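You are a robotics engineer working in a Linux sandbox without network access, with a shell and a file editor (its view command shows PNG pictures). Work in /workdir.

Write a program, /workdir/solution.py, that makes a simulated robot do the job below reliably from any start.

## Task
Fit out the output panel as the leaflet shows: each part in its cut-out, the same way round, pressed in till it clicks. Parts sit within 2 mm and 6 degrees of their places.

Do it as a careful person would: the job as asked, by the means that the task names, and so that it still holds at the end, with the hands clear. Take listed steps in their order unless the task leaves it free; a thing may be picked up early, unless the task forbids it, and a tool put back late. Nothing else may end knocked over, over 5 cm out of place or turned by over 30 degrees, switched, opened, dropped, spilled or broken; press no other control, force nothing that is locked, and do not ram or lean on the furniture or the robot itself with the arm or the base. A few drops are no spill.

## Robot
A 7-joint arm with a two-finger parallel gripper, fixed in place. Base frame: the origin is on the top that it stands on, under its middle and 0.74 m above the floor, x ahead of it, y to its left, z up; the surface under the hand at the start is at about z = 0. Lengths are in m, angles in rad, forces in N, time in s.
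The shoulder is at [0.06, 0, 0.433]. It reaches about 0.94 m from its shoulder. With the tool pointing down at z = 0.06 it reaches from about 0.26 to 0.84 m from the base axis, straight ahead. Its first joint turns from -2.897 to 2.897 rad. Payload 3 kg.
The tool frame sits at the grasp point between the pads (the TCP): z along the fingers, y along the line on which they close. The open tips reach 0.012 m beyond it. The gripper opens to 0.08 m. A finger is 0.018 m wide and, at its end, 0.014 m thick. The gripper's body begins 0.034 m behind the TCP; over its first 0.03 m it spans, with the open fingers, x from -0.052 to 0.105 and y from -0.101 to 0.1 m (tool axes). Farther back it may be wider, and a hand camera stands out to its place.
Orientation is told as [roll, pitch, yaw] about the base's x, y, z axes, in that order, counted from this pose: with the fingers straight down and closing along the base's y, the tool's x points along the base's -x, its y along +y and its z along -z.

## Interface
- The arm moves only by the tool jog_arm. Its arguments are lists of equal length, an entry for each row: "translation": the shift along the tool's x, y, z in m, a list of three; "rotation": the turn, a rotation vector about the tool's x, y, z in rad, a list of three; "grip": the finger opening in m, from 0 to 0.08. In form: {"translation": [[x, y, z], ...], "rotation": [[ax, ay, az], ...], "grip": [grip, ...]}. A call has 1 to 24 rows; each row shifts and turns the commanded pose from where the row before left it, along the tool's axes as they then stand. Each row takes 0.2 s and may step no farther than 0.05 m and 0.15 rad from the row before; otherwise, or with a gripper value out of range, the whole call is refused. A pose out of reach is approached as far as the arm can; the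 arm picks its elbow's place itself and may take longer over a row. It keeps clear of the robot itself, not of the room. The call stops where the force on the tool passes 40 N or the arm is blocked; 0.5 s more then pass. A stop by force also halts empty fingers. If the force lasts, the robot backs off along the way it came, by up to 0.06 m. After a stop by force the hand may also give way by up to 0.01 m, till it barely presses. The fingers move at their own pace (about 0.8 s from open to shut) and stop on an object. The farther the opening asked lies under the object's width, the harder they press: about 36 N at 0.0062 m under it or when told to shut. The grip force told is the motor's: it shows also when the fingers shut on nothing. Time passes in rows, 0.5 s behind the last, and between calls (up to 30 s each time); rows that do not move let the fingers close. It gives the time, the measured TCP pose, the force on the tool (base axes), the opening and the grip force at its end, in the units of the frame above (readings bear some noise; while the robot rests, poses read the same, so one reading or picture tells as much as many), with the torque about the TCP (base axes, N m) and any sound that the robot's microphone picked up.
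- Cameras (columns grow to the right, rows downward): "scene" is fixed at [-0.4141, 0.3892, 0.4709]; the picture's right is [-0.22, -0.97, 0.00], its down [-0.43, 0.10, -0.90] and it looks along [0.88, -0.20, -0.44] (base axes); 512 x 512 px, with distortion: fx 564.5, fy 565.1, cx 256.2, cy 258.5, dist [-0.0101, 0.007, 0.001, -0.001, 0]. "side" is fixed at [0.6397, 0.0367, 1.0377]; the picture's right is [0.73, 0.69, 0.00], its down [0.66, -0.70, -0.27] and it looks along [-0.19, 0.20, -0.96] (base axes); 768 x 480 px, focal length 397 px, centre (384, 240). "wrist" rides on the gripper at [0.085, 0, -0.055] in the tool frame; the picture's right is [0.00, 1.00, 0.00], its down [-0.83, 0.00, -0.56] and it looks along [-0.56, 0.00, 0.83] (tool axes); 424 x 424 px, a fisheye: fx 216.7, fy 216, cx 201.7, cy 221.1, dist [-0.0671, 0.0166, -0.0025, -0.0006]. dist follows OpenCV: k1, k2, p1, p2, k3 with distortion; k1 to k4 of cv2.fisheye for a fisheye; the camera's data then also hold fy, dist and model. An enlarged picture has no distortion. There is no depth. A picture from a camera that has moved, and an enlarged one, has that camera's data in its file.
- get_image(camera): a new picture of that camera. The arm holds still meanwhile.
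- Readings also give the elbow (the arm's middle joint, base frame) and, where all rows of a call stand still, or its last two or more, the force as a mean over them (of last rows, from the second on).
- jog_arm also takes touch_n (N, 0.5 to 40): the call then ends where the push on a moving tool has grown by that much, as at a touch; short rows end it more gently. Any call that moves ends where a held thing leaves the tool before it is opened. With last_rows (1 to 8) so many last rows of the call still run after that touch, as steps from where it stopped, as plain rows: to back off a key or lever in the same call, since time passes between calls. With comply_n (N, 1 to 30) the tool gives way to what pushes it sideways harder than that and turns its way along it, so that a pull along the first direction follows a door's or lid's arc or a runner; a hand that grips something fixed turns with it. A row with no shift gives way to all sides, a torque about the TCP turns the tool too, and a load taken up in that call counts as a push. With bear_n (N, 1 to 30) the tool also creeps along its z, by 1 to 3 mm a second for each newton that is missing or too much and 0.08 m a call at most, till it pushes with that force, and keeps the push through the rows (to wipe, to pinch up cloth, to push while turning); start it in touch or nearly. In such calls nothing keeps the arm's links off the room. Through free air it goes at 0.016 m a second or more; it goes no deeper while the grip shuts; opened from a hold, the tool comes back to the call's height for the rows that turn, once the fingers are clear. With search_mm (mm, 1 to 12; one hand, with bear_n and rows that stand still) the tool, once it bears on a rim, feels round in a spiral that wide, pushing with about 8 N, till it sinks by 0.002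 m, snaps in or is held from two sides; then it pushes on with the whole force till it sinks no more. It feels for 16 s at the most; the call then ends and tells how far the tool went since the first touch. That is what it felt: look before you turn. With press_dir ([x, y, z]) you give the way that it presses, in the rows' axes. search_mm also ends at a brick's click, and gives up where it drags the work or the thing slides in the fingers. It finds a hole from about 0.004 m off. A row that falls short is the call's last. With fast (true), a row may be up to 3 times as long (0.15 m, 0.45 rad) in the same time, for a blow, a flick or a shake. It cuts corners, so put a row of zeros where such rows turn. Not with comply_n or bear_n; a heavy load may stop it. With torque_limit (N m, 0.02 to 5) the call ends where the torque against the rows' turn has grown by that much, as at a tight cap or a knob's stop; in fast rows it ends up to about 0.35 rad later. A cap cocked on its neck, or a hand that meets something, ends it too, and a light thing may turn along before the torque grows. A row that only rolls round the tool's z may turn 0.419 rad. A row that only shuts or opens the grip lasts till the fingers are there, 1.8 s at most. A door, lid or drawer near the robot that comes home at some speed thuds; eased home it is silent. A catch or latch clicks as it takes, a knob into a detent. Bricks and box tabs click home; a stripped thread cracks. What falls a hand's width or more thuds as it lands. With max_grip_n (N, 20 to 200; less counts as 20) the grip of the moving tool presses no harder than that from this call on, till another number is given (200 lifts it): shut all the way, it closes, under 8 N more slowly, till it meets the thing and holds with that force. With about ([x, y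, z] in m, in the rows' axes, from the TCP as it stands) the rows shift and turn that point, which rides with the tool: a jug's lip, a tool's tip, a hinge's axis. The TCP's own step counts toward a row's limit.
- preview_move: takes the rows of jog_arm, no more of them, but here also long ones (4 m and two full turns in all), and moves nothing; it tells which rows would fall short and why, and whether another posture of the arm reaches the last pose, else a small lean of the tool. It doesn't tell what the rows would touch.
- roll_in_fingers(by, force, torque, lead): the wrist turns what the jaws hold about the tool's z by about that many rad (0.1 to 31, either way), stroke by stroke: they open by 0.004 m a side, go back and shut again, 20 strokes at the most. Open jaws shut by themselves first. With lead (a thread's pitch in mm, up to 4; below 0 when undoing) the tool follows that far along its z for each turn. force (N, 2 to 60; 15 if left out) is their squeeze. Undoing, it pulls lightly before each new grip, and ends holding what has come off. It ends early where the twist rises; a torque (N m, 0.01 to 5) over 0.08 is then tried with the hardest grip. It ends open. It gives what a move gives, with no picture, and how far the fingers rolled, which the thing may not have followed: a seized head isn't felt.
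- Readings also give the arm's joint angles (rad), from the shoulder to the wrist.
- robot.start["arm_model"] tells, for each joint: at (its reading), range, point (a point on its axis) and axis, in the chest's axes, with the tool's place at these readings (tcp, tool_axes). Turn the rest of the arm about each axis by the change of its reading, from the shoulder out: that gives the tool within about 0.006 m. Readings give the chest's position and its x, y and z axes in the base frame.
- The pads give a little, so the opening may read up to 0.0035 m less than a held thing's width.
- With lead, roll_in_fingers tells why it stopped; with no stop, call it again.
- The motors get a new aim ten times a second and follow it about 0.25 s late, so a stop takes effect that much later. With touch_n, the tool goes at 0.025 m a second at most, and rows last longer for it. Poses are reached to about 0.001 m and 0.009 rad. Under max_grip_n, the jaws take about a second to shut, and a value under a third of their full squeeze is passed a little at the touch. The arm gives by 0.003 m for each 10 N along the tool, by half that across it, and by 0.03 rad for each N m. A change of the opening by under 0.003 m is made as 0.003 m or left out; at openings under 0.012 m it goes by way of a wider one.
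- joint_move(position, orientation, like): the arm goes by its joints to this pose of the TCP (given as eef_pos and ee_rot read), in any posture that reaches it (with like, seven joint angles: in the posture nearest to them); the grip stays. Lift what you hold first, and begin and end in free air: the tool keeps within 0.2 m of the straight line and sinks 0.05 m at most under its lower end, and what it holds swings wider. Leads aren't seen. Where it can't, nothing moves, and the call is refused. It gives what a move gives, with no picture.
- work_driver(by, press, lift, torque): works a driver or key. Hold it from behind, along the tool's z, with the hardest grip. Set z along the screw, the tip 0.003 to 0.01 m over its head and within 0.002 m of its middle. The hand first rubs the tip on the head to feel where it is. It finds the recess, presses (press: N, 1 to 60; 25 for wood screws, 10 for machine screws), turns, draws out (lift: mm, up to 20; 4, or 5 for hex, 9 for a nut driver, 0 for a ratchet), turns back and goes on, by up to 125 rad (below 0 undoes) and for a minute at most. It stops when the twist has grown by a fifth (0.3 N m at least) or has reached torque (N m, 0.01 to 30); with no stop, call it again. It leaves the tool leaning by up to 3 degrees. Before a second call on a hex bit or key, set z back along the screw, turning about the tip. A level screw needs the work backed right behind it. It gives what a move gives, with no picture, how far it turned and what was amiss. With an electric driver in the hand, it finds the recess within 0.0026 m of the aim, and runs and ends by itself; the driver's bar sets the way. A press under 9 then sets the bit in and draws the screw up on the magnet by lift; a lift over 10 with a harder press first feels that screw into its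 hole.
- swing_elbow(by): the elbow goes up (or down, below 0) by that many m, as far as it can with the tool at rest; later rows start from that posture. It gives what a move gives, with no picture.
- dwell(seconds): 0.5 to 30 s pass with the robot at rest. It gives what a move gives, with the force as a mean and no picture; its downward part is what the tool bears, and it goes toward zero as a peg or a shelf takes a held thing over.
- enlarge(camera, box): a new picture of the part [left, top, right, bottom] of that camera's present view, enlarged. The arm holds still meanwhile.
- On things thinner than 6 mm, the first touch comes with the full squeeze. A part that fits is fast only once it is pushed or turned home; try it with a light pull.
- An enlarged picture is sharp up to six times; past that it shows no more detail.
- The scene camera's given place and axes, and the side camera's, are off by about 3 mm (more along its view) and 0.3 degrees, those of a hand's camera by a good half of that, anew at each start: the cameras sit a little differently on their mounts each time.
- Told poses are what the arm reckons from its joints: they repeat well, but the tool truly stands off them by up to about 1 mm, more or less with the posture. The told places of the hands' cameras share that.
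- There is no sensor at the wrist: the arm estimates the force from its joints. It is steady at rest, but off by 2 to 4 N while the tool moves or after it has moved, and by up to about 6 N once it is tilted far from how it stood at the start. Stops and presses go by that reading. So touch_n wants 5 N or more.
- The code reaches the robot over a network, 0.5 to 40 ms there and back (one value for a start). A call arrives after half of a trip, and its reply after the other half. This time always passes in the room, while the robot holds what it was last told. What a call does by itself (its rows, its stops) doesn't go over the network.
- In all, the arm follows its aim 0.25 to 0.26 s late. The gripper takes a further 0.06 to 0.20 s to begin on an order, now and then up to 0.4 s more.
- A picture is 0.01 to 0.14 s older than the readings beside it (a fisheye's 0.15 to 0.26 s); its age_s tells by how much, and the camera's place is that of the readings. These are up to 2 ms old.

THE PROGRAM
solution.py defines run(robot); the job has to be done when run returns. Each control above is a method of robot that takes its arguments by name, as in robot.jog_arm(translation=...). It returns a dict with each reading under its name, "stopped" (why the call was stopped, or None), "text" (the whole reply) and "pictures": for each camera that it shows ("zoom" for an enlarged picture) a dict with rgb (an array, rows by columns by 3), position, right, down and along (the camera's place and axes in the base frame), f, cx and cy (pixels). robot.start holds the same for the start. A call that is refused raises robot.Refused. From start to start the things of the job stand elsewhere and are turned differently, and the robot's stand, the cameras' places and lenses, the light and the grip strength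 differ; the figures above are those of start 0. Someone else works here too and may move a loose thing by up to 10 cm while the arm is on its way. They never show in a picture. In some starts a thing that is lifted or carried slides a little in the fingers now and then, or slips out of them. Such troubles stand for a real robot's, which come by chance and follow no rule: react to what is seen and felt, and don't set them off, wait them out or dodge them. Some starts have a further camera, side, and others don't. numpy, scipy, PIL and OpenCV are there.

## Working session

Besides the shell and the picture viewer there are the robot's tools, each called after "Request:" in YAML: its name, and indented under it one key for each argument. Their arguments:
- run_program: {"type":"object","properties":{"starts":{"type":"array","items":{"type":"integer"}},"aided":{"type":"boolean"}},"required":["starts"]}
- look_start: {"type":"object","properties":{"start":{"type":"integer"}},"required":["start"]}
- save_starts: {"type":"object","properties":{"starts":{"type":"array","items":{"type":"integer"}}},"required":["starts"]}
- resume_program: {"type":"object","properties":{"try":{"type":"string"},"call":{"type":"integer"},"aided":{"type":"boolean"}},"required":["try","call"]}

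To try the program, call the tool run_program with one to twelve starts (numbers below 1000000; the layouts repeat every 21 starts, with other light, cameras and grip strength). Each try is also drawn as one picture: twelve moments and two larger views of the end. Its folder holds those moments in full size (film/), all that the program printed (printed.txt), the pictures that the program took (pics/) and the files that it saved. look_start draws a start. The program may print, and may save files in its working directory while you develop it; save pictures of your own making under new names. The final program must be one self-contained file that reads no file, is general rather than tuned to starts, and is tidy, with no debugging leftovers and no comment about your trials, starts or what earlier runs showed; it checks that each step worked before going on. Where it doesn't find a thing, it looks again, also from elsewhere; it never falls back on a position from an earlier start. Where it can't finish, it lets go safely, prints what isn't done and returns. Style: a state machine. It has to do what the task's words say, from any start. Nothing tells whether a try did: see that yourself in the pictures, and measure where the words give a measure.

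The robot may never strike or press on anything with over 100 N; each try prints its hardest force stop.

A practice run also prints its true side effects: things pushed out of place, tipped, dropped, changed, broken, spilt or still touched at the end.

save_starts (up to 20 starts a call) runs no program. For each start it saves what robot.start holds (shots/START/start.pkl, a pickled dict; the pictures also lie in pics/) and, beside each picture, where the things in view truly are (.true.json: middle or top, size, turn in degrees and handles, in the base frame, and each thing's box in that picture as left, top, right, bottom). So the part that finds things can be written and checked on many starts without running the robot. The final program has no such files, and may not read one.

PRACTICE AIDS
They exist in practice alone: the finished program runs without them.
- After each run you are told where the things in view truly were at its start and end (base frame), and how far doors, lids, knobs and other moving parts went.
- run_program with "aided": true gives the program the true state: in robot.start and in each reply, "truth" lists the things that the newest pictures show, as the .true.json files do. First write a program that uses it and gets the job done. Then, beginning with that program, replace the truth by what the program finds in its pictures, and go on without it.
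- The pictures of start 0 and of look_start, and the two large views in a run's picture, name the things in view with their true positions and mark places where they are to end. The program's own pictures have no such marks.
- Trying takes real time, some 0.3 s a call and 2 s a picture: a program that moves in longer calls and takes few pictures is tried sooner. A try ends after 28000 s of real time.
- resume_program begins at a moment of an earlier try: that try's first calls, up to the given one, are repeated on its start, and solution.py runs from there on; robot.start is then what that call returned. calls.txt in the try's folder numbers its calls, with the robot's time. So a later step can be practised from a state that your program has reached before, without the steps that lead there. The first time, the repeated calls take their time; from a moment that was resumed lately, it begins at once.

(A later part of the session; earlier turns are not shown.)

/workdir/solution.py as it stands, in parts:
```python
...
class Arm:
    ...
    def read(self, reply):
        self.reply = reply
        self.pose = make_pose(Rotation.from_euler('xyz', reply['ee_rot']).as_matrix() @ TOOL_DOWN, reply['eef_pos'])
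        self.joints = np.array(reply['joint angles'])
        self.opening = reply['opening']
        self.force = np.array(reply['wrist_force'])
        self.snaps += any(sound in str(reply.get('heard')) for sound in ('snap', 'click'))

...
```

```bash
cd /workdir; cat src/80_job.py
```

```text
# ---------------------------------------------------------------------------------------------
# The job
# ---------------------------------------------------------------------------------------------

GRIP_FORCE, DRAG_FORCE, INSERT_FORCE, PRESS_FORCE = 30.0, 5.0, 10.0, 30.0
CATCH_HEIGHT = 12.5 * MM    # a part that stands less proud than this is held by its catches
HOVER = 2.5 * MM            # of a part's foot over the panel, while it is lined up
PICKS_PER_PART, PRESSES_PER_PART = 14, 5
REGIONS = [(-250, 0), (270, 0), (10, -130), (10, 130), (-300, -250), (300, -250), (-480, 0), (480, 0)]


class Stuck(Exception):
    """The job cannot go on."""


def likely_holds(hold, grasp):
    """A part's poses in the tool's frame once the jaws have centred it and turned it square, or not quite."""
    pad = carry(hold @ grasp, 5 * MM * Z)
    across = hold[:3, :3] @ grasp[:3, 1]
    squaring = unit(np.cross(across, Y)) * angle_between(across, Y)
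    return [nudge(hold, np.r_[-pad[1] * Y, share * squaring], pad) for share in (1, 0.75, 0.5, 0.25, 0)]


class Job:
    """A state machine: each state is a method that does one step, checks it and returns the next."""

    def __init__(self, robot):
        self.arm = Arm(robot)
        self.rng = np.random.default_rng(0)
        self.bench = None
        self.hints, self.regions, self.sweeps = [], list(REGIONS), 0
        self.awkward = []                       # where the parts lie that the hand could not get at
        self.part = self.move = None
        self.hold, self.other_holds = None, []  # the held part's pose in the tool's frame
        self.pallet = None                      # as it shows from over the cut-out in hand
        self.proud = 0.0                        # by how much a pressed part stands over its seat
        self.picks = self.presses = self.snaps = 0

    def run(self):
        state = self.rise
        while state:
            try:
                state = state()
            except Exception as reason:         # whatever stops the job, the hand lets go safely
                print(f'Cannot go on: {reason}')
                state = None if state == self.let_go else self.let_go
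        self.report()

    @property
    def slot(self):
        """The next cut-out in the leaflet's order."""
        return next((slot for slot in SLOTS if self.bench is None or slot not in self.bench.fitted), None)

    # --- Finding the way about -------------------------------------------------------------------

    def rise(self):
        """Lifts the hand for a wide view and brings the arm away from the post on its stand."""
        arm = self.arm
        arm.grip = 0.0
        arm.line(raised(arm.pose, max(0.02, 0.38 - arm.pose[2, 3])), 0.04)
        for _ in range(8):
            if clearance(arm_boxes(arm.joints[None]), POST_BOX, 0.08)[0] > 0.07:
                break
            arm.line(nudge(arm.aim, np.r_[0, 0, 0, 0, 0, -0.15 * np.sign(arm.joints[0])], SHOULDER), 0.04)
        return self.locate_pallet

    def locate_pallet(self):
        arm = self.arm
        for heading in (None, 0.0, 0.8, -0.8):
            if heading is not None:
                arm.travel(np.array([heading, -0.2, 0, 2.2, 0, 1.15, 0]), STAND_BOXES)
            view = arm.overview()
            pallet, score = find_pallet(view)
            pallet, support = fit_edges([view], FIXTURE, pallet, (10, 7, 5, 4), free=(1, 1, 0, 0, 0, 1))
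            if score > 0.3 and support > 0.45:
                self.bench = Bench(pallet)
                return self.locate_leaflet
        raise Stuck('the panel is nowhere to be seen')

    def locate_leaflet(self):
        """Finds the board that the leaflet stands on, so as to keep clear of it."""
        bench, views = self.bench, []
        for slants in ((20, 20), (35, 5)):
            views += self.arm.look_round(bench, [bench.point(x, 200, 80) for x in (-130, 130)], 0.2, 0.48, slants)
            leaflet, support = find_leaflet(views, bench.pallet)
            if support > 0.35:
                bench.leaflet = leaflet
                break
        return self.measure_panel

    def measure_panel(self):
        bench, views = self.bench, []
        for enough, slants in ((0.7, (35, 5, 48, 20)), (0.3, (20, 35, 20, 35))):
            views += self.arm.look_round(bench, bench.panel_halves, 0.065, 0.22, slants)
            pallet, mount, share = calibrate(views, bench.pallet)
            if share > enough:
                bench.pallet, self.arm.mount = pallet, mount
                bench.white = panel_colour(views, bench)
                return self.choose
        raise Stuck('the cut-outs of the panel cannot be made out')

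    # --- Finding the parts -----------------------------------------------------------------------

    def choose(self):
        """Decides which part to deal with next."""
        bench, slot = self.bench, self.slot
        if slot is None:
            return self.final_check
        options = [part for part in bench.loose if part.kind is slot.kind]
        if not options or any(map(bench.missing, KINDS)) and (self.hints or self.regions):
            return self.search
        self.part = min(options, key=lambda part: part.tilt)
        return self.inspect

    def search(self):
        """Looks for missing parts: closely where something was noticed, else over the next region."""
        bench = self.bench
        if self.hints:
            self.look_closely(self.hints.pop(0))
        elif self.regions:
            x, y = self.regions.pop(0)
            tiles = [bench.point(x + i, y + j, 15) for i in (-90, 90) for j in (-100, 100)]
            slants = (35, 5, 48) if self.sweeps else (20, 20, 35)
            views = self.arm.look_round(bench, tiles, 0.12, 0.38, slants)
            self.hints = interpret(views, bench, bench.point(x, y, 0), (200, 220), self.rng)[1][:6]
        elif self.sweeps < 2:
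            self.regions, self.sweeps = list(REGIONS), self.sweeps + 1
        else:
            raise Stuck(f'no {self.slot.kind.name} can be found')
        return self.choose

    def look_closely(self, point, slants=(35, 35, 35)):
        views = self.arm.look_round(self.bench, [point], 0.05, 0.19, slants)
        return interpret(views, self.bench, point, (45, 45), self.rng)[0]

    def inspect(self):
        """Measures just how the chosen part lies."""
        kind, point = self.part.kind, self.part.centre
        for slants in ((35, 35, 35), (5, 20, 48, 48)):
            found = [part for part in self.look_closely(point, slants) if part.kind is kind]
            if found:
                self.part = min(found, key=lambda part: length(part.centre - point))
                if self.part.facing_known or self.part.tilt > 5 * DEG:
                    return self.plan
        return self.plan if found else self.lose(point)

    def lose(self, point):
        """Forgets a part that is no longer where it was, and has it looked for round a point."""
        if self.part in self.bench.loose:
            self.bench.loose.remove(self.part)
        self.arm.load = self.hold = None
        self.count_pick()
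        self.hints, self.sweeps = [], 0
        self.regions = [carry(invert(self.bench.pallet), point)[:2] / MM, *REGIONS]
        return self.choose

    def count_pick(self):
        self.picks += 1
        if self.picks > PICKS_PER_PART:
            raise Stuck(f'too many tries at the {self.slot.kind.name}')

    # --- Taking a part ---------------------------------------------------------------------------

    def plan(self):
        """Plans to fit the part or to stand it up; if it is hemmed in, turns to a neighbour first."""
        bench, part, slot = self.bench, self.part, self.slot
        self.count_pick()
        self.move = plan_move(part, slot, bench)
        if self.move:
            return self.reach
        if bench.tried:
            bench.tried = []
            return self.plan
        self.awkward.append(part.centre)
        others = [other for other in bench.loose if length(other.centre - self.awkward[0]) < 0.12
                  and all(length(other.centre - point) > 8 * MM for point in self.awkward)]
        self.part = min(others or bench.loose, key=lambda other: length(other.centre - self.awkward[0]))
        return self.inspect if others else self.drag

    def drag(self):
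        """Draws a part that the jaws cannot get round to a better place, with the fingertips on top of it."""
        arm, bench, part = self.arm, self.bench, self.part
        way, planned, self.awkward = plan_drag(part, bench, self.rng), part.centre, []
        if way is None:
            raise Stuck(f'the hand cannot get at the {part.kind.name}')
        station, pull = way
        lane = (station.mouth - station.tool)[:3, 3]
        arm.set_grip(station.opening)
        if arm.travel(station.joints, bench.obstacles()) and self.still_there([self.glance()]):
            tool = shift(part.centre - planned) @ station.tool
            if arm.line(shift(0.08 * lane) @ tool, 5 * MM, touch_n=10):
                arm.push_down(tool[2, 3] - 5 * MM, DRAG_FORCE)
                arm.line(shift(pull) @ arm.aim, 3 * MM, touch_n=15)
                part.pose = shift(pull / 2) @ part.pose
            arm.line(shift(lane) @ arm.pose, 5 * MM)
        return self.inspect

    def glance(self):
        """A picture of the part from where the hand is."""
        self.arm.settle()
        return self.arm.close_up(self.part.centre, self.part.kind.shape.radius + 12 * MM)

    def still_there(self, views):
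        """Checks the part against the newest view, and corrects its place from all of them."""
        bench, part = self.bench, self.part
        shape, screens, reaches = part.kind.shape, bench.scenery(without=[part]), (2.5, 1.5, 1, 0.7)
        area, shown = skin_of(part.kind, 400).agreement(part.pose, [Evidence(views[-1], bench, without=[part])])
        pose, support = fit_edges(views[-1:], shape, part.pose, reaches, screens, (1, 1, 0, 0, 0, 0))
        if shown > 80 and support + max(area / shown, -0.1) < 0.5:
            return False
        if len(views) > 1:
            pose, support = fit_edges(views, shape, part.pose, reaches, screens, (1, 1, 1, 0, 0, 0))
        if support > 0.35 and pose_gap(pose, part.pose)[0] < 4 * MM:
            part.pose = pose
        return True

    def reach(self):
        """Brings the open jaws round the part."""
        arm, part, pick = self.arm, self.part, self.move.pick
        planned = part.centre
        arm.set_grip(pick.opening)
        self.bench.tried.append(pick.tool)
        if not arm.travel(pick.joints, self.bench.obstacles()):
            return self.inspect
        views = [self.glance()]
        if not self.still_there(views):
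            return self.inspect
        tool = shift(part.centre - planned) @ pick.tool
        arm.line(shift(0.75 * (pick.mouth - pick.tool)[:3, 3]) @ tool)
        arm.line(tool, 5 * MM, touch_n=10)
        if pose_gap(arm.pose, tool)[0] < 3 * MM and self.still_there([*views, self.glance()]):
            return self.grip
        return self.withdraw

    def withdraw(self):
        """Takes the open hand back from the part."""
        self.arm.set_grip(self.move.pick.opening)
        self.arm.line(self.move.pick.mouth)
        return self.inspect

    def grip(self):
        """Closes the jaws and lifts the part."""
        arm, part, grasp = self.arm, self.part, self.move.grasp
        holds = likely_holds(invert(arm.pose) @ part.pose, grasp.poses[0])
        arm.set_grip(0, max_grip_n=GRIP_FORCE)
        if not -3.5 * MM < arm.opening - grasp.widths[0] < 2 * MM:
            return self.withdraw
        self.hold, self.other_holds, self.awkward = holds[0], holds[1:], []
        if not arm.line(self.move.pick.mouth, 5 * MM, touch_n=15) and self.holding:
            arm.line(raised(arm.pose, LANE / 2), 5 * MM)
        return self.carry_over

    # --- Carrying it -----------------------------------------------------------------------------

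    @property
    def holding(self):
        return self.arm.opening > 6 * MM

    def measure_hold(self):
        """Sees how the part sits in the jaws; tells how far it has slid and turned."""
        arm, part, before = self.arm, self.part, self.hold
        part.pose = arm.pose @ self.hold
        view = self.glance()
        part.pose = arm.pose @ self.hold
        pose, support = find_in_hand(view, part, arm.pose @ np.array([self.hold, *self.other_holds]), self.bench)
        self.other_holds = []
        if support > 0.35:
            part.pose = pose
        self.hold = invert(arm.pose) @ part.pose
        arm.load = part.kind.boxes.at(self.hold)
        return pose_gap(before, self.hold)

    def carry_over(self):
        """Takes the part to the mouth of the lane that leads to its goal."""
        arm, bench, part, move = self.arm, self.bench, self.part, self.move
        failures = 0
        for _ in range(6):
            if not self.holding:
                return self.lose(arm.pose[:3, 3])
            self.measure_hold()
            slid, turned = pose_gap(invert(self.hold), move.grasp.poses[0])
            if failures > 1 or slid > 1.5 * MM or turned > 4 * DEG:
                move.grasp.poses[0] = invert(self.hold)
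                slot = move.placing.slot if failures < 2 else None
                move.placing = (slot and plan_seating(part, move.grasp, slot, bench)
                                or plan_placing(part, move.grasp, np.zeros(1), bench)[1] or move.placing)
            station = move.placing.station
            away, askew = pose_gap(arm.pose, station.mouth)
            if away < 8 * MM and askew < 5 * DEG:
                return self.line_up if move.placing.slot else self.set_down
            if not arm.travel(station.joints, bench.obstacles(without=[part])) and self.holding:
                bench.tried.append(station.tool)
                failures += 1
        self.put_down_here()
        return self.lose(arm.pose[:3, 3])

    def set_down(self):
        """Lowers the part till it touches, and lets it go."""
        arm, placing = self.arm, self.move.placing
        tool = placing.goal @ invert(self.hold)
        if arm.line(raised(tool, 4 * MM), 5 * MM, touch_n=10):
            arm.line(raised(tool, -3 * MM), 0.7 * MM, touch_n=5)
        if not self.holding:
            return self.lose(arm.pose[:3, 3])
        self.part.pose = arm.pose @ self.hold
        self.release(placing.station.opening)
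        arm.line(placing.station.mouth)
        return self.inspect if self.part.kind is self.slot.kind else self.choose

    def release(self, opening):
        self.arm.set_grip(opening)
        self.arm.load = self.hold = None

    def put_down_here(self):
        """Lowers what the hand holds till it touches, and lifts the empty hand."""
        arm = self.arm
        if self.hold is not None and self.holding:
            arm.line(raised(arm.pose, -arm.pose[2, 3]), 2 * MM, touch_n=6)
            self.release(arm.opening + 10 * MM)
        arm.line(raised(arm.pose, LANE), 5 * MM, touch_n=10)

    # --- Fitting it ------------------------------------------------------------------------------

    @property
    def seat(self):
        """The pose that the part is to have in its cut-out."""
        placing = self.move.placing
        facing = make_pose(self.bench.pallet[:3, :3].T @ placing.goal[:3, :3])
        return self.pallet @ placing.slot.seat @ facing

    def sight_panel(self, heights, reaches):
        """Corrects the panel's place by a picture that shows it along with the held part."""
        bench, slot = self.bench, self.move.placing.slot
        view = self.arm.close_up(bench.point(slot.x, slot.y, PANEL_TOP), 0.06)
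        screens = [(part.kind.shape, part.pose) for part in bench.parts()]
        pallet, support = max((fit_edges([view], PANEL_EDGES, raised(self.pallet, height * MM), reaches, screens,
                                         (1, 1, 1, 0, 0, 1)) for height in heights), key=lambda fit: fit[1])
        if support > 0.65:
            self.pallet = pallet

    def line_up(self):
        """Holds the part just over its cut-out."""
        arm = self.arm
        self.pallet, self.snaps = self.bench.pallet, arm.snaps
        self.sight_panel((0, -2.5, 2.5), (2.5, 1.8, 1.2, 0.7, 0.5))
        for _ in range(3):
            arm.line(raised(self.seat, self.part.kind.neck * MM + HOVER) @ invert(self.hold), 5 * MM, touch_n=10)
            if not self.holding:
                return self.lose(arm.pose[:3, 3])
            slid, turned = self.measure_hold()
            if slid > 3 * MM or turned > 6 * DEG:
                break
            self.sight_panel((0,), (1.5, 1, 0.7, 0.5))
            if length((self.part.pose - self.seat)[:2, 3]) < 2 * MM:
                return self.insert
        return self.back_off

    def back_off(self):
        """Lifts the part off the panel again, for a new start."""
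        self.count_pick()
        self.arm.line(raised(self.arm.pose, 40 * MM))
        return self.carry_over

    def insert(self):
        """Lowers the part into the cut-out, feeling for it if need be; lets go only once it is well inside."""
        arm, placing = self.arm, self.move.placing
        seated = self.seat @ invert(self.hold)
        on_rim = raised(seated, self.part.kind.neck * MM)
        goal = raised(seated, (placing.goal - self.bench.pallet @ placing.slot.seat)[2, 3])
        deep_enough = max(goal[2, 3] + 1.5 * MM, seated[2, 3] + CATCH_HEIGHT)
        arm.line(raised(on_rim, HOVER + 1 * MM))
        arm.push_down(goal[2, 3], INSERT_FORCE)
        arm.ease_off()
        if self.holding and arm.pose[2, 3] > deep_enough:
            arm.feel_for_hole()
        if not self.holding:
            return self.lose(arm.pose[:3, 3])
        if arm.pose[2, 3] > deep_enough or length((arm.pose - goal)[:2, 3]) > 6 * MM:
            return self.back_off
        self.proud, self.presses = arm.pose[2, 3] - seated[2, 3], 0
        self.release(placing.station.opening)
        arm.line(raised(arm.aim, 22 * MM))
        return self.press

    def press(self):
        """Pushes the part home with the fingertips, sparing any control on it."""
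        arm, kind, axes = self.arm, self.part.kind, self.move.placing.station.tool[:3, :3]
        top = carry(self.seat, (kind.face if np.isfinite(kind.ledge) else kind.height) * MM * Z)
        tip = np.array([-5 * MM * np.sign(axes[2, 0]) * (abs(axes[2, 0]) > 4 * DEG), 0, FINGERTIP])
        tool = make_pose(axes, top - axes @ tip)
        arm.set_grip(self.move.grasp.widths[0] - 2 * kind.ledge * MM)
        arm.line(raised(tool, max(arm.pose[2, 3] - tool[2, 3], 20 * MM)))
        arm.line(raised(tool, max(self.proud, 0) + 4 * MM), 3 * MM, touch_n=8)
        if arm.pose[2, 3] - tool[2, 3] < kind.neck * MM:
            arm.push_down(tool[2, 3] - 4 * MM, PRESS_FORCE, wobble=min(self.presses, 2) * 0.6 * MM)
        self.proud, self.presses = arm.pose[2, 3] - tool[2, 3], self.presses + 1
        arm.line(raised(arm.aim, tool[2, 3] - arm.aim[2, 3] + 45 * MM))
        return self.verify

    def sits_right(self, slot, views):
        """Whether the views show a part in this slot, the right way round and not standing proud."""
        kind, seat = slot.kind, self.bench.pallet @ slot.seat
        screens, merits = [(SHEET_SCREEN, self.bench.pallet)], []
        for guess in raised(seat, np.array([0, 4, 8, 12]) * MM):
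            pose, support = fit_edges(views, kind.shape, guess, (1.5, 1, 0.7), screens, (1, 1, 0, 0, 0, not kind.round))
            merits.append(support - 0.1 * pose_gap(pose, guess)[0] / MM)
        shown = Part(kind, seat)
        settle_facing(shown, views, screens)
        return merits[0] > max(0.25, max(merits) - 0.15) and pose_gap(shown.pose, seat)[1] < 45 * DEG

    def verify(self):
        """Checks by sound, depth and sight that the part is home.

        The fewer the signs, the more presses it gets before they count.  A part that sticks in
        its catches is never pulled out, as the panel would come with it.
        """
        bench, part, slot = self.bench, self.part, self.move.placing.slot
        part.pose = bench.pallet @ slot.seat
        clicked, flush = self.arm.snaps > self.snaps, -2.5 * MM < self.proud < 3.5 * MM
        in_place = self.sits_right(slot, [self.glance()])
        signs = np.count_nonzero([clicked, flush, in_place])
        if (clicked or signs == 2) and signs + self.presses > 3:
            bench.loose.remove(part)
            bench.fitted[slot] = part
            self.picks, bench.tried = 0, []
            print(f'Fitted: {slot.kind.name}' + ('' if clicked else ' (no click was heard)'))
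            return self.choose
        caught = clicked or -2.5 * MM < self.proud < CATCH_HEIGHT
        if self.presses < (PRESSES_PER_PART if caught else 2):
            return self.press
        if caught:
            raise Stuck(f'the {slot.kind.name} does not go home')
        part.pose = raised(part.pose, max(self.proud, 0))
        return self.inspect

    # --- Ending ----------------------------------------------------------------------------------

    def final_check(self):
        bench = self.bench
        views = self.arm.look_round(bench, bench.panel_halves, 0.065, 0.25, (35, 20))
        for slot in SLOTS:
            if not self.sits_right(slot, views):
                del bench.fitted[slot]
        return None

    def let_go(self):
        self.put_down_here()
        return None

    def report(self):
        left = [slot.kind.name for slot in SLOTS if self.bench is None or slot not in self.bench.fitted]
        print(f'Not fitted: {", ".join(left)}' if left else 'All parts are fitted.')


def run(robot):
    Job(robot).run()
```

```bash
cd /workdir; cp solution.py dev/built_038.py; grep -n "open(\|import os\|pickle\|truth" solution.py; python -c "import ast;ast.parse(open('solution.py').read());print('ok')"
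```

```text
ok
```

Request:
run_program:
  starts: [150,151,152,153,154,155,156,157,158,159,160,161]
  aided: false

```text
start 150: the program ran to its end; ended at 880 s after 778 calls; force stops 0; side effects: none; picture: runs/038_start150/film.png
truly, at the start (base frame, m): mains outlet middle [0.2, 0.373, 0.023], turned -56.0 degrees; mains outlet middle [0.121, 0.277, 0.028], turned 179.0 degrees; volt meter middle [0.74, 0.109, 0.023], turned 98.0 degrees; charging module middle [0.818, 0.205, 0.015], turned 89.0 degrees; rocker switch middle [0.628, 0.128, 0.026], turned 66.0 degrees; reset breaker middle [0.681, 0.052, 0.01], turned -62.0 degrees; pilot lamp middle [0.804, 0.142, 0.015], turned -78.0 degrees; output panel middle [0.455, 0.24, 0.042], turned 0.0 degrees; output panel pallet middle [0.455, 0.24, 0.023], turned 0.0 degrees
truly, at the end (base frame, m): mains outlet middle [0.423, 0.237, 0.038], turned 0.0 degrees; mains outlet middle [0.365, 0.237, 0.038], turned 0.0 degrees; volt meter middle [0.491, 0.261, 0.039], turned 0.0 degrees; charging module middle [0.491, 0.213, 0.037], turned -179.0 degrees; rocker switch middle [0.553, 0.259, 0.041], turned 0.0 degrees; reset breaker middle [0.535, 0.212, 0.04], turned -118.0 degrees; pilot lamp middle [0.564, 0.212, 0.041], turned -137.0 degrees; output panel middle [0.455, 0.239, 0.042], turned 0.0 degrees; output panel pallet middle [0.455, 0.24, 0.023], turned 0.0 degrees; panel leaflet middle [0.538, 0.495, 0.133], turned 4.0 degrees
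Fitted: mains outlet
Fitted: mains outlet
Fitted: volt meter
Fitted: charging module
Fitted: rocker switch
Fitted: pilot lamp
Fitted: reset breaker
All parts are fitted.

start 151: the program ran to its end; ended at 837 s after 723 calls; force stops 0; side effects: none; picture: runs/038_start151/film.png
truly, at the start (base frame, m): mains outlet middle [0.296, -0.054, 0.028], turned -67.0 degrees; mains outlet middle [0.283, 0.064, 0.028], turned -45.0 degrees; volt meter middle [0.815, -0.278, 0.014], turned -115.0 degrees; charging module middle [0.736, -0.162, 0.024], turned -82.0 degrees; rocker switch middle [0.735, -0.247, 0.031], turned -45.0 degrees; reset breaker middle [0.582, -0.224, 0.024], turned -134.0 degrees; pilot lamp middle [0.585, -0.364, 0.008], turned -126.0 degrees
truly, at the end (base frame, m): mains outlet middle [0.467, -0.06, 0.038], turned -45.0 degrees; mains outlet middle [0.426, -0.019, 0.038], turned -45.0 degrees; volt meter middle [0.532, -0.091, 0.039], turned -45.0 degrees; charging module middle [0.498, -0.125, 0.037], turned 136.0 degrees; rocker switch middle [0.574, -0.136, 0.041], turned -45.0 degrees; reset breaker middle [0.528, -0.157, 0.04], turned 121.0 degrees; pilot lamp middle [0.549, -0.178, 0.041], turned -18.0 degrees; output panel middle [0.491, -0.081, 0.042], turned -45.0 degrees; output panel pallet middle [0.491, -0.081, 0.023], turned -45.0 degrees; panel leaflet middle [0.734, 0.06, 0.133], turned -44.0 degrees
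Fitted: mains outlet
Fitted: mains outlet
Fitted: volt meter
Fitted: charging module
Fitted: rocker switch
Fitted: pilot lamp
Fitted: reset breaker
All parts are fitted.

start 152: the program ran to its end; ended at 811 s after 714 calls; force stops 0; side effects: none; picture: runs/038_start152/film.png
truly, at the start (base frame, m): mains outlet middle [0.196, 0.249, 0.021], turned -40.0 degrees; mains outlet middle [0.077, 0.308, 0.028], turned 156.0 degrees; volt meter middle [0.325, 0.561, 0.027], turned -41.0 degrees; charging module middle [0.299, 0.736, 0.024], turned 142.0 degrees; rocker switch middle [0.354, 0.7, 0.031], turned 45.0 degrees; reset breaker middle [0.419, 0.692, 0.024], turned -147.0 degrees; pilot lamp middle [0.383, 0.502, 0.022], turned 17.0 degrees; output panel middle [0.187, 0.456, 0.042], turned 45.0 degrees; output panel pallet middle [0.187, 0.456, 0.023], turned 45.0 degrees; panel leaflet middle [0.007, 0.651, 0.133], turned 49.0 degrees
truly, at the end (base frame, m): mains outlet middle [0.167, 0.432, 0.038], turned 45.0 degrees; mains outlet middle [0.126, 0.391, 0.038], turned 45.0 degrees; volt meter middle [0.198, 0.497, 0.039], turned 45.0 degrees; charging module middle [0.232, 0.463, 0.037], turned -135.0 degrees; rocker switch middle [0.243, 0.539, 0.041], turned 45.0 degrees; reset breaker middle [0.263, 0.493, 0.04], turned -89.0 degrees; pilot lamp middle [0.284, 0.514, 0.041], turned -76.0 degrees; output panel middle [0.188, 0.456, 0.042], turned 45.0 degrees; output panel pallet middle [0.187, 0.456, 0.023], turned 45.0 degrees; panel leaflet middle [0.007, 0.651, 0.133], turned 49.0 degrees
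Fitted: mains outlet
Fitted: mains outlet
Fitted: volt meter
Fitted: charging module
Fitted: rocker switch
Fitted: pilot lamp
Fitted: reset breaker
All parts are fitted.

start 153: the program ran to its end; ended at 825 s after 695 calls; force stops 0; side effects: none; picture: runs/038_start153/film.png
truly, at the start (base frame, m): mains outlet middle [0.139, 0.294, 0.028], turned -43.0 degrees; mains outlet middle [0.277, 0.151, 0.028], turned -59.0 degrees; volt meter middle [0.572, 0.078, 0.027], turned 129.0 degrees; charging module middle [0.82, 0.192, 0.017], turned -81.0 degrees; rocker switch middle [0.692, 0.304, 0.026], turned 0.0 degrees; reset breaker middle [0.858, 0.102, 0.01], turned 20.0 degrees; pilot lamp middle [0.79, 0.294, 0.022], turned 177.0 degrees
truly, at the end (base frame, m): mains outlet middle [0.365, 0.188, 0.038], turned 0.0 degrees; mains outlet middle [0.423, 0.188, 0.038], turned 0.0 degrees; volt meter middle [0.491, 0.212, 0.039], turned 0.0 degrees; charging module middle [0.491, 0.164, 0.037], turned 1.0 degrees; rocker switch middle [0.553, 0.21, 0.041], turned 0.0 degrees; reset breaker middle [0.535, 0.163, 0.04], turned -164.0 degrees; pilot lamp middle [0.564, 0.163, 0.041], turned -123.0 degrees; output panel middle [0.455, 0.19, 0.042], turned 0.0 degrees; output panel pallet middle [0.455, 0.19, 0.023], turned 0.0 degrees; panel leaflet middle [0.483, 0.473, 0.133], turned -1.0 degrees
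Fitted: mains outlet
Fitted: mains outlet
Fitted: volt meter
Fitted: charging module
Fitted: rocker switch
Fitted: pilot lamp
Fitted: reset breaker
All parts are fitted.

start 154: the program ran to its end; ended at 882 s after 775 calls; force stops 0; side effects: none; picture: runs/038_start154/film.png
truly, at the start (base frame, m): mains outlet middle [0.27, 0.158, 0.024], turned -153.0 degrees; mains outlet middle [0.286, 0.234, 0.028], turned 80.0 degrees; volt meter middle [0.655, 0.18, 0.027], turned 159.0 degrees; charging module middle [0.807, 0.231, 0.015], turned -91.0 degrees; rocker switch middle [0.785, 0.404, 0.026], turned -55.0 degrees; reset breaker middle [0.567, 0.206, 0.024], turned 80.0 degrees; pilot lamp middle [0.808, 0.163, 0.008], turned -88.0 degrees; output panel middle [0.455, 0.29, 0.042], turned 0.0 degrees; output panel pallet middle [0.455, 0.29, 0.023], turned 0.0 degrees; panel leaflet middle [0.513, 0.544, 0.133], turned -5.0 degrees
truly, at the end (base frame, m): mains outlet middle [0.423, 0.287, 0.038], turned 0.0 degrees; mains outlet middle [0.365, 0.287, 0.038], turned 0.0 degrees; volt meter middle [0.491, 0.311, 0.039], turned 0.0 degrees; charging module middle [0.49, 0.263, 0.037], turned 0.0 degrees; rocker switch middle [0.553, 0.309, 0.041], turned -1.0 degrees; reset breaker middle [0.535, 0.262, 0.04], turned 173.0 degrees; pilot lamp middle [0.564, 0.262, 0.041], turned 164.0 degrees; output panel middle [0.455, 0.289, 0.042], turned 0.0 degrees; output panel pallet middle [0.455, 0.29, 0.023], turned 0.0 degrees; panel leaflet middle [0.513, 0.544, 0.133], turned -5.0 degrees
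Fitted: mains outlet
Fitted: mains outlet
Fitted: volt meter
Fitted: charging module
Fitted: rocker switch
Fitted: pilot lamp
Fitted: reset breaker
All parts are fitted.

start 155: the program ran to its end; ended at 942 s after 832 calls; force stops 0; side effects: none; picture: runs/038_start155/film.png
truly, at the start (base frame, m): mains outlet middle [0.326, 0.121, 0.028], turned -158.0 degrees; mains outlet middle [0.348, -0.006, 0.021], turned 169.0 degrees; volt meter middle [0.75, 0.272, 0.022], turned -46.0 degrees; charging module middle [0.676, 0.098, 0.024], turned 85.0 degrees; rocker switch middle [0.863, 0.158, 0.017], turned 31.0 degrees; reset breaker middle [0.665, -0.046, 0.01], turned 102.0 degrees; pilot lamp middle [0.793, -0.03, 0.008], turned 52.0 degrees; output panel middle [0.505, 0.14, 0.042], turned 0.0 degrees; output panel pallet middle [0.505, 0.14, 0.023], turned 0.0 degrees; panel leaflet middle [0.474, 0.393, 0.133], turned 1.0 degrees
truly, at the end (base frame, m): mains outlet middle [0.415, 0.138, 0.038], turned 0.0 degrees; mains outlet middle [0.473, 0.138, 0.038], turned 0.0 degrees; volt meter middle [0.541, 0.162, 0.039], turned 0.0 degrees; charging module middle [0.541, 0.114, 0.037], turned 179.0 degrees; rocker switch middle [0.603, 0.159, 0.041], turned 0.0 degrees; reset breaker middle [0.585, 0.112, 0.04], turned 16.0 degrees; pilot lamp middle [0.614, 0.112, 0.041], turned -171.0 degrees; output panel middle [0.505, 0.14, 0.042], turned 0.0 degrees; output panel pallet middle [0.505, 0.14, 0.023], turned 0.0 degrees; panel leaflet middle [0.474, 0.393, 0.133], turned 1.0 degrees
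Fitted: mains outlet
Fitted: mains outlet
Fitted: volt meter
Fitted: charging module
Fitted: rocker switch
Fitted: pilot lamp
Fitted: reset breaker
All parts are fitted.

start 156: the program ran to its end; ended at 842 s after 739 calls; force stops 0; side effects: none; picture: runs/038_start156/film.png
truly, at the start (base frame, m): mains outlet middle [0.225, 0.304, 0.028], turned -25.0 degrees; mains outlet middle [0.294, 0.073, 0.028], turned 37.0 degrees; volt meter middle [0.778, 0.307, 0.027], turned 54.0 degrees; charging module middle [0.768, 0.072, 0.024], turned 137.0 degrees; rocker switch middle [0.608, 0.104, 0.026], turned 11.0 degrees; reset breaker middle [0.739, 0.243, 0.025], turned 81.0 degrees; pilot lamp middle [0.647, 0.05, 0.008], turned -134.0 degrees
truly, at the end (base frame, m): mains outlet middle [0.473, 0.188, 0.038], turned 0.0 degrees; mains outlet middle [0.415, 0.188, 0.038], turned 0.0 degrees; volt meter middle [0.541, 0.212, 0.039], turned 0.0 degrees; charging module middle [0.541, 0.164, 0.037], turned 179.0 degrees; rocker switch middle [0.603, 0.21, 0.041], turned 0.0 degrees; reset breaker middle [0.585, 0.163, 0.04], turned -122.0 degrees; pilot lamp middle [0.614, 0.163, 0.041], turned -10.0 degrees; output panel middle [0.505, 0.19, 0.042], turned 0.0 degrees; output panel pallet middle [0.505, 0.19, 0.023], turned 0.0 degrees; panel leaflet middle [0.486, 0.449, 0.133], turned 2.0 degrees
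Fitted: mains outlet
Fitted: mains outlet
Fitted: volt meter
Fitted: charging module
Fitted: rocker switch
Fitted: pilot lamp
Fitted: reset breaker
All parts are fitted.

start 157: the program ran to its end; ended at 863 s after 740 calls; force stops 0; side effects: none; picture: runs/038_start157/film.png
truly, at the start (base frame, m): mains outlet middle [0.19, 0.403, 0.028], turned -152.0 degrees; mains outlet middle [0.234, 0.179, 0.028], turned -100.0 degrees; volt meter middle [0.71, 0.421, 0.022], turned 89.0 degrees; charging module middle [0.665, 0.174, 0.024], turned 147.0 degrees; rocker switch middle [0.818, 0.265, 0.015], turned -1.0 degrees; reset breaker middle [0.807, 0.16, 0.01], turned -53.0 degrees; pilot lamp middle [0.63, 0.257, 0.022], turned 166.0 degrees; output panel middle [0.455, 0.29, 0.042], turned 0.0 degrees; output panel pallet middle [0.455, 0.29, 0.023], turned 0.0 degrees
truly, at the end (base frame, m): mains outlet middle [0.365, 0.287, 0.038], turned 0.0 degrees; mains outlet middle [0.423, 0.287, 0.038], turned 0.0 degrees; volt meter middle [0.491, 0.311, 0.039], turned 0.0 degrees; charging module middle [0.491, 0.263, 0.037], turned 179.0 degrees; rocker switch middle [0.553, 0.309, 0.041], turned 0.0 degrees; reset breaker middle [0.535, 0.262, 0.04], turned 165.0 degrees; pilot lamp middle [0.564, 0.262, 0.041], turned -103.0 degrees; output panel middle [0.455, 0.289, 0.042], turned 0.0 degrees; output panel pallet middle [0.455, 0.29, 0.023], turned 0.0 degrees; panel leaflet middle [0.435, 0.561, 0.133], turned 2.0 degrees
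Fitted: mains outlet
Fitted: mains outlet
Fitted: volt meter
Fitted: charging module
Fitted: rocker switch
Fitted: pilot lamp
Fitted: reset breaker
All parts are fitted.

start 158: the program ran to its end; ended at 797 s after 696 calls; force stops 1, the hardest at 40 N; side effects: none; picture: runs/038_start158/film.png
truly, at the start (base frame, m): mains outlet middle [0.237, 0.282, 0.028], turned 92.0 degrees; mains outlet middle [0.21, 0.174, 0.028], turned 80.0 degrees; volt meter middle [0.64, 0.405, 0.027], turned -39.0 degrees; charging module middle [0.57, 0.227, 0.024], turned -11.0 degrees; rocker switch middle [0.63, 0.143, 0.015], turned -93.0 degrees; reset breaker middle [0.561, 0.279, 0.024], turned -164.0 degrees; pilot lamp middle [0.712, 0.172, 0.021], turned -170.0 degrees; output panel middle [0.405, 0.29, 0.042], turned 0.0 degrees
truly, at the end (base frame, m): mains outlet middle [0.373, 0.288, 0.038], turned 0.0 degrees; mains outlet middle [0.315, 0.288, 0.038], turned 0.0 degrees; volt meter middle [0.441, 0.312, 0.039], turned 0.0 degrees; charging module middle [0.441, 0.264, 0.037], turned -1.0 degrees; rocker switch middle [0.503, 0.31, 0.041], turned 0.0 degrees; reset breaker middle [0.485, 0.263, 0.04], turned -104.0 degrees; pilot lamp middle [0.514, 0.263, 0.041], turned -132.0 degrees; output panel middle [0.405, 0.29, 0.042], turned 0.0 degrees; output panel pallet middle [0.405, 0.29, 0.023], turned 0.0 degrees; panel leaflet middle [0.355, 0.54, 0.133], turned 0.0 degrees
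Fitted: mains outlet
Fitted: mains outlet
Fitted: volt meter
Fitted: charging module
Fitted: rocker switch
Fitted: pilot lamp
Fitted: reset breaker
All parts are fitted.

start 159: the program ran to its end; ended at 523 s after 392 calls; force stops 0; side effects: none; picture: runs/038_start159/film.png
truly, at the start (base frame, m): mains outlet middle [0.019, 0.326, 0.028], turned 3.0 degrees; mains outlet middle [0.171, 0.157, 0.024], turned -38.0 degrees; volt meter middle [0.694, 0.362, 0.027], turned -96.0 degrees; charging module middle [0.705, 0.273, 0.019], turned 157.0 degrees; rocker switch middle [0.621, 0.147, 0.014], turned -111.0 degrees; reset breaker middle [0.512, 0.263, 0.024], turned -177.0 degrees; pilot lamp middle [0.629, 0.42, 0.015], turned -19.0 degrees; panel leaflet middle [0.336, 0.562, 0.133], turned 4.0 degrees; output panel middle [0.355, 0.29, 0.042], turned 0.0 degrees
truly, at the end (base frame, m): mains outlet middle [0.265, 0.288, 0.038], turned 0.0 degrees; mains outlet middle [0.123, 0.135, 0.014], turned -41.0 degrees; volt meter middle [0.694, 0.362, 0.027], turned -96.0 degrees; charging module middle [0.705, 0.273, 0.019], turned 157.0 degrees; rocker switch middle [0.621, 0.147, 0.014], turned -111.0 degrees; reset breaker middle [0.511, 0.263, 0.024], turned -178.0 degrees; pilot lamp middle [0.629, 0.42, 0.015], turned -19.0 degrees; output panel middle [0.355, 0.29, 0.042], turned 0.0 degrees; output panel pallet middle [0.355, 0.29, 0.023], turned 0.0 degrees; panel leaflet middle [0.336, 0.562, 0.133], turned 4.0 degrees
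Fitted: mains outlet
Cannot go on: too many tries at the mains outlet
Not fitted: mains outlet, volt meter, charging module, rocker switch, pilot lamp, reset breaker

start 160: the program ran to its end; ended at 922 s after 780 calls; force stops 0; side effects: none; picture: runs/038_start160/film.png
truly, at the start (base frame, m): mains outlet middle [0.302, -0.086, 0.028], turned 27.0 degrees; mains outlet middle [0.123, -0.189, 0.028], turned -113.0 degrees; volt meter middle [0.143, -0.57, 0.027], turned -97.0 degrees; charging module middle [0.206, -0.757, 0.015], turned -180.0 degrees; rocker switch middle [0.346, -0.76, 0.02], turned -90.0 degrees; reset breaker middle [0.079, -0.675, 0.01], turned 178.0 degrees; pilot lamp middle [0.112, -0.698, 0.015], turned -16.0 degrees; panel leaflet middle [0.494, -0.415, 0.133], turned -85.0 degrees; output panel middle [0.24, -0.405, 0.042], turned -90.0 degrees; output panel pallet middle [0.24, -0.405, 0.023], turned -90.0 degrees
truly, at the end (base frame, m): mains outlet middle [0.239, -0.315, 0.038], turned -90.0 degrees; mains outlet middle [0.239, -0.373, 0.038], turned -90.0 degrees; volt meter middle [0.263, -0.441, 0.039], turned -90.0 degrees; charging module middle [0.215, -0.44, 0.037], turned -91.0 degrees; rocker switch middle [0.261, -0.503, 0.041], turned -90.0 degrees; reset breaker middle [0.214, -0.485, 0.04], turned -14.0 degrees; pilot lamp middle [0.214, -0.514, 0.041], turned -151.0 degrees; output panel middle [0.241, -0.405, 0.042], turned -90.0 degrees; output panel pallet middle [0.24, -0.405, 0.023], turned -90.0 degrees; panel leaflet middle [0.494, -0.415, 0.133], turned -85.0 degrees
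Fitted: mains outlet
Fitted: mains outlet
Fitted: volt meter
Fitted: charging module
Fitted: rocker switch
Fitted: pilot lamp
Fitted: reset breaker
All parts are fitted.

start 161: the program ran to its end; ended at 765 s after 676 calls; force stops 0; side effects: none; picture: runs/038_start161/film.png
truly, at the start (base frame, m): mains outlet middle [0.233, 0.338, 0.021], turned 22.0 degrees; mains outlet middle [0.306, 0.071, 0.028], turned 77.0 degrees; volt meter middle [0.73, 0.245, 0.027], turned 0.0 degrees; charging module middle [0.747, 0.072, 0.023], turned -2.0 degrees; rocker switch middle [0.768, 0.329, 0.017], turned 88.0 degrees; reset breaker middle [0.805, 0.079, 0.024], turned -55.0 degrees; pilot lamp middle [0.874, 0.195, 0.008], turned -177.0 degrees; panel leaflet middle [0.522, 0.432, 0.133], turned 0.0 degrees; output panel middle [0.505, 0.19, 0.042], turned 0.0 degrees; output panel pallet middle [0.505, 0.19, 0.023], turned 0.0 degrees
truly, at the end (base frame, m): mains outlet middle [0.473, 0.188, 0.038], turned 0.0 degrees; mains outlet middle [0.415, 0.188, 0.038], turned 0.0 degrees; volt meter middle [0.541, 0.212, 0.039], turned 0.0 degrees; charging module middle [0.541, 0.164, 0.037], turned -179.0 degrees; rocker switch middle [0.603, 0.21, 0.041], turned 0.0 degrees; reset breaker middle [0.585, 0.163, 0.04], turned -134.0 degrees; pilot lamp middle [0.614, 0.163, 0.041], turned 123.0 degrees; output panel middle [0.505, 0.19, 0.042], turned 0.0 degrees; output panel pallet middle [0.505, 0.19, 0.023], turned 0.0 degrees; panel leaflet middle [0.522, 0.432, 0.133], turned 0.0 degrees
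Fitted: mains outlet
Fitted: mains outlet
Fitted: volt meter
Fitted: charging module
Fitted: rocker switch
Fitted: pilot lamp
Fitted: reset breaker
All parts are fitted.
```

View /workdir/runs/038_start159/film.png

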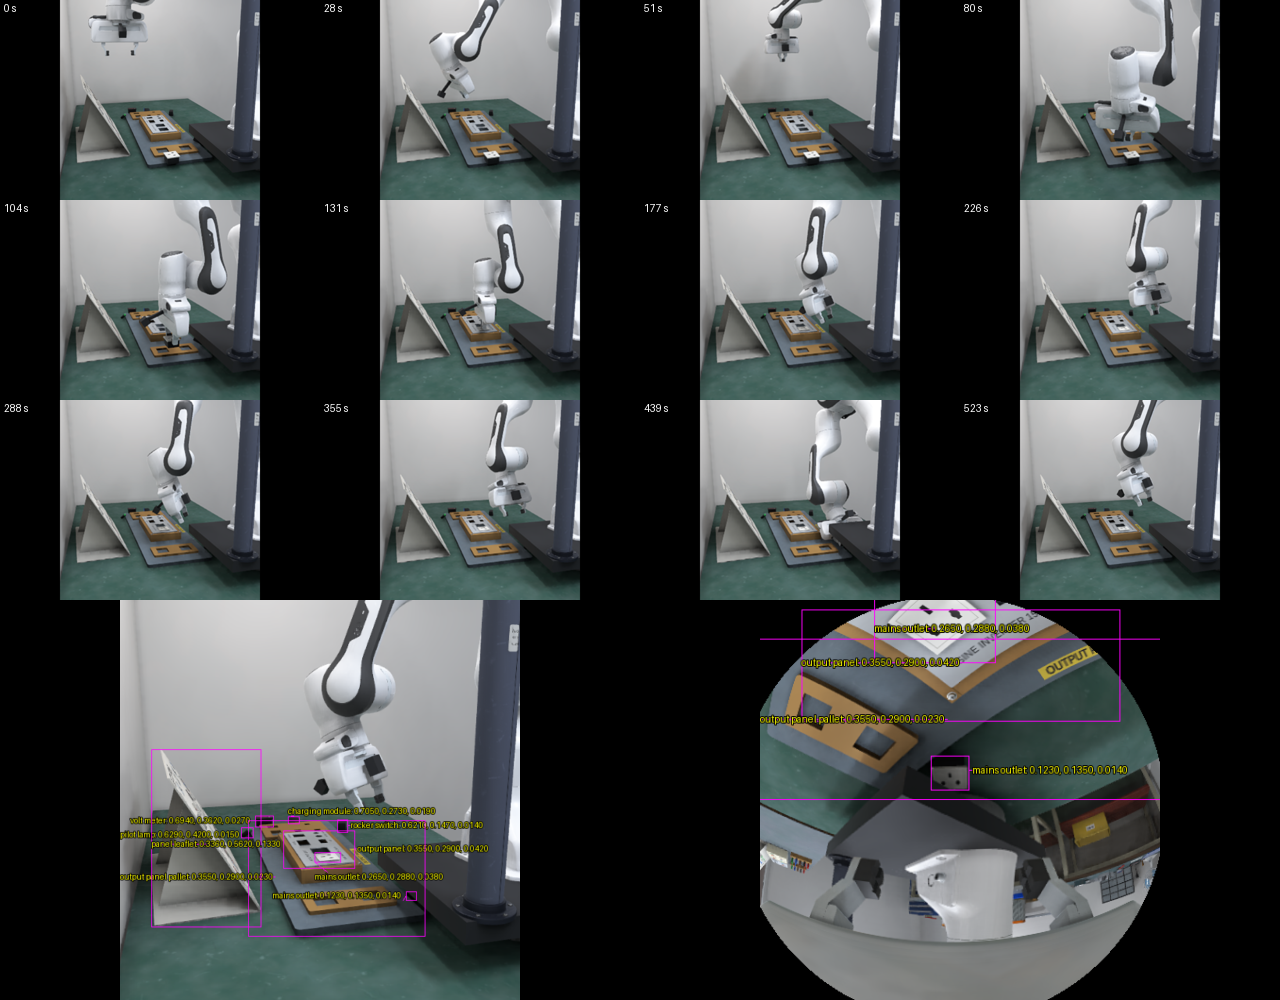

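```bash
cd /workdir; ls runs/038_start159; wc -l runs/038_start159/calls.txt; cut -c1-170 runs/038_start159/calls.txt | sed -n 100,400p | head -150
```

```text
calls.txt
film
film.png
pics
printed.txt
solution.py
392 runs/038_start159/calls.txt
100 117.5 s jog_arm
101 118.2 s jog_arm
102 119.0 s jog_arm
103 120.4 s jog_arm
104 121.4 s jog_arm
105 123.7 s jog_arm
106 124.5 s jog_arm
107 125.6 s jog_arm
108 126.4 s jog_arm
109 127.1 s jog_arm
110 127.9 s jog_arm
111 128.6 s jog_arm
112 129.3 s jog_arm
113 130.1 s jog_arm
114 130.8 s jog_arm
115 131.6 s jog_arm
116 132.3 s jog_arm
117 133.1 s jog_arm
118 133.8 s jog_arm
119 135.0 s jog_arm
120 136.0 s dwell
121 136.1 s enlarge
122 137.5 s joint_move
123 138.6 s dwell
124 138.6 s enlarge
125 140.8 s joint_move
126 141.8 s dwell
127 141.8 s enlarge
128 146.8 s joint_move
129 147.9 s dwell
130 147.9 s enlarge
131 150.0 s jog_arm
132 152.7 s joint_move
133 153.7 s dwell
134 153.8 s enlarge
135 158.4 s joint_move
136 159.5 s joint_move
137 160.5 s dwell
138 160.6 s enlarge
139 162.4 s joint_move
140 163.4 s dwell
141 163.4 s enlarge
142 168.5 s joint_move
143 169.6 s dwell
144 169.6 s enlarge
145 171.3 s joint_move
146 172.3 s dwell
147 172.4 s enlarge
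148 177.4 s joint_move
149 178.5 s dwell
150 178.5 s enlarge
151 180.3 s joint_move
152 181.3 s dwell
153 181.4 s enlarge
154 183.7 s joint_move
155 184.8 s dwell
156 184.8 s enlarge
157 188.1 s joint_move
158 189.2 s dwell
159 189.2 s enlarge
160 189.2 s enlarge
161 189.3 s enlarge
162 189.3 s enlarge
163 191.9 s joint_move
164 192.9 s dwell
165 192.9 s enlarge
166 193.0 s enlarge
167 193.1 s enlarge
168 193.1 s enlarge
169 194.9 s joint_move
170 195.9 s dwell
171 196.0 s enlarge
172 196.0 s enlarge
173 196.1 s enlarge
174 196.1 s enlarge
175 201.1 s joint_move
176 202.2 s dwell
177 202.2 s enlarge
178 204.6 s joint_move
179 205.9 s joint_move
180 206.9 s dwell
181 207.0 s enlarge
182 208.1 s joint_move
183 209.2 s dwell
184 209.2 s enlarge
185 211.5 s joint_move
186 212.5 s dwell
187 212.6 s enlarge
188 214.4 s joint_move
189 215.4 s dwell
190 215.4 s enlarge
191 217.1 s joint_move
192 218.2 s dwell
193 218.2 s enlarge
194 225.7 s jog_arm
195 230.5 s joint_move
196 231.5 s dwell
197 231.6 s enlarge
198 234.6 s jog_arm
199 235.3 s jog_arm
200 236.1 s jog_arm
201 236.8 s jog_arm
202 240.8 s jog_arm
203 244.1 s jog_arm
204 248.9 s joint_move
205 250.0 s dwell
206 250.0 s enlarge
207 251.6 s joint_move
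208 252.6 s dwell
209 252.7 s enlarge
210 254.9 s joint_move
211 257.2 s joint_move
212 260.2 s joint_move
213 261.2 s dwell
214 261.3 s enlarge
215 265.2 s jog_arm
216 267.5 s joint_move
217 269.7 s joint_move
218 271.9 s joint_move
219 272.9 s dwell
220 273.0 s enlarge
221 273.8 s jog_arm
222 276.1 s jog_arm
223 277.2 s dwell
224 277.2 s enlarge
225 279.3 s jog_arm
226 280.3 s jog_arm
227 281.6 s jog_arm
228 283.1 s joint_move
229 288.1 s joint_move
230 289.1 s dwell
231 289.2 s enlarge
232 290.5 s joint_move
233 291.6 s dwell
234 291.6 s enlarge
235 292.8 s joint_move
236 293.8 s dwell
237 293.9 s enlarge
238 297.2 s jog_arm
239 302.3 s joint_move
240 303.6 s joint_move
241 304.7 s dwell
242 304.7 s enlarge
243 305.6 s jog_arm
244 307.9 s jog_arm
245 308.9 s dwell
246 309.0 s enlarge
247 311.0 s jog_arm
248 311.9 s jog_arm
249 313.3 s jog_arm
```

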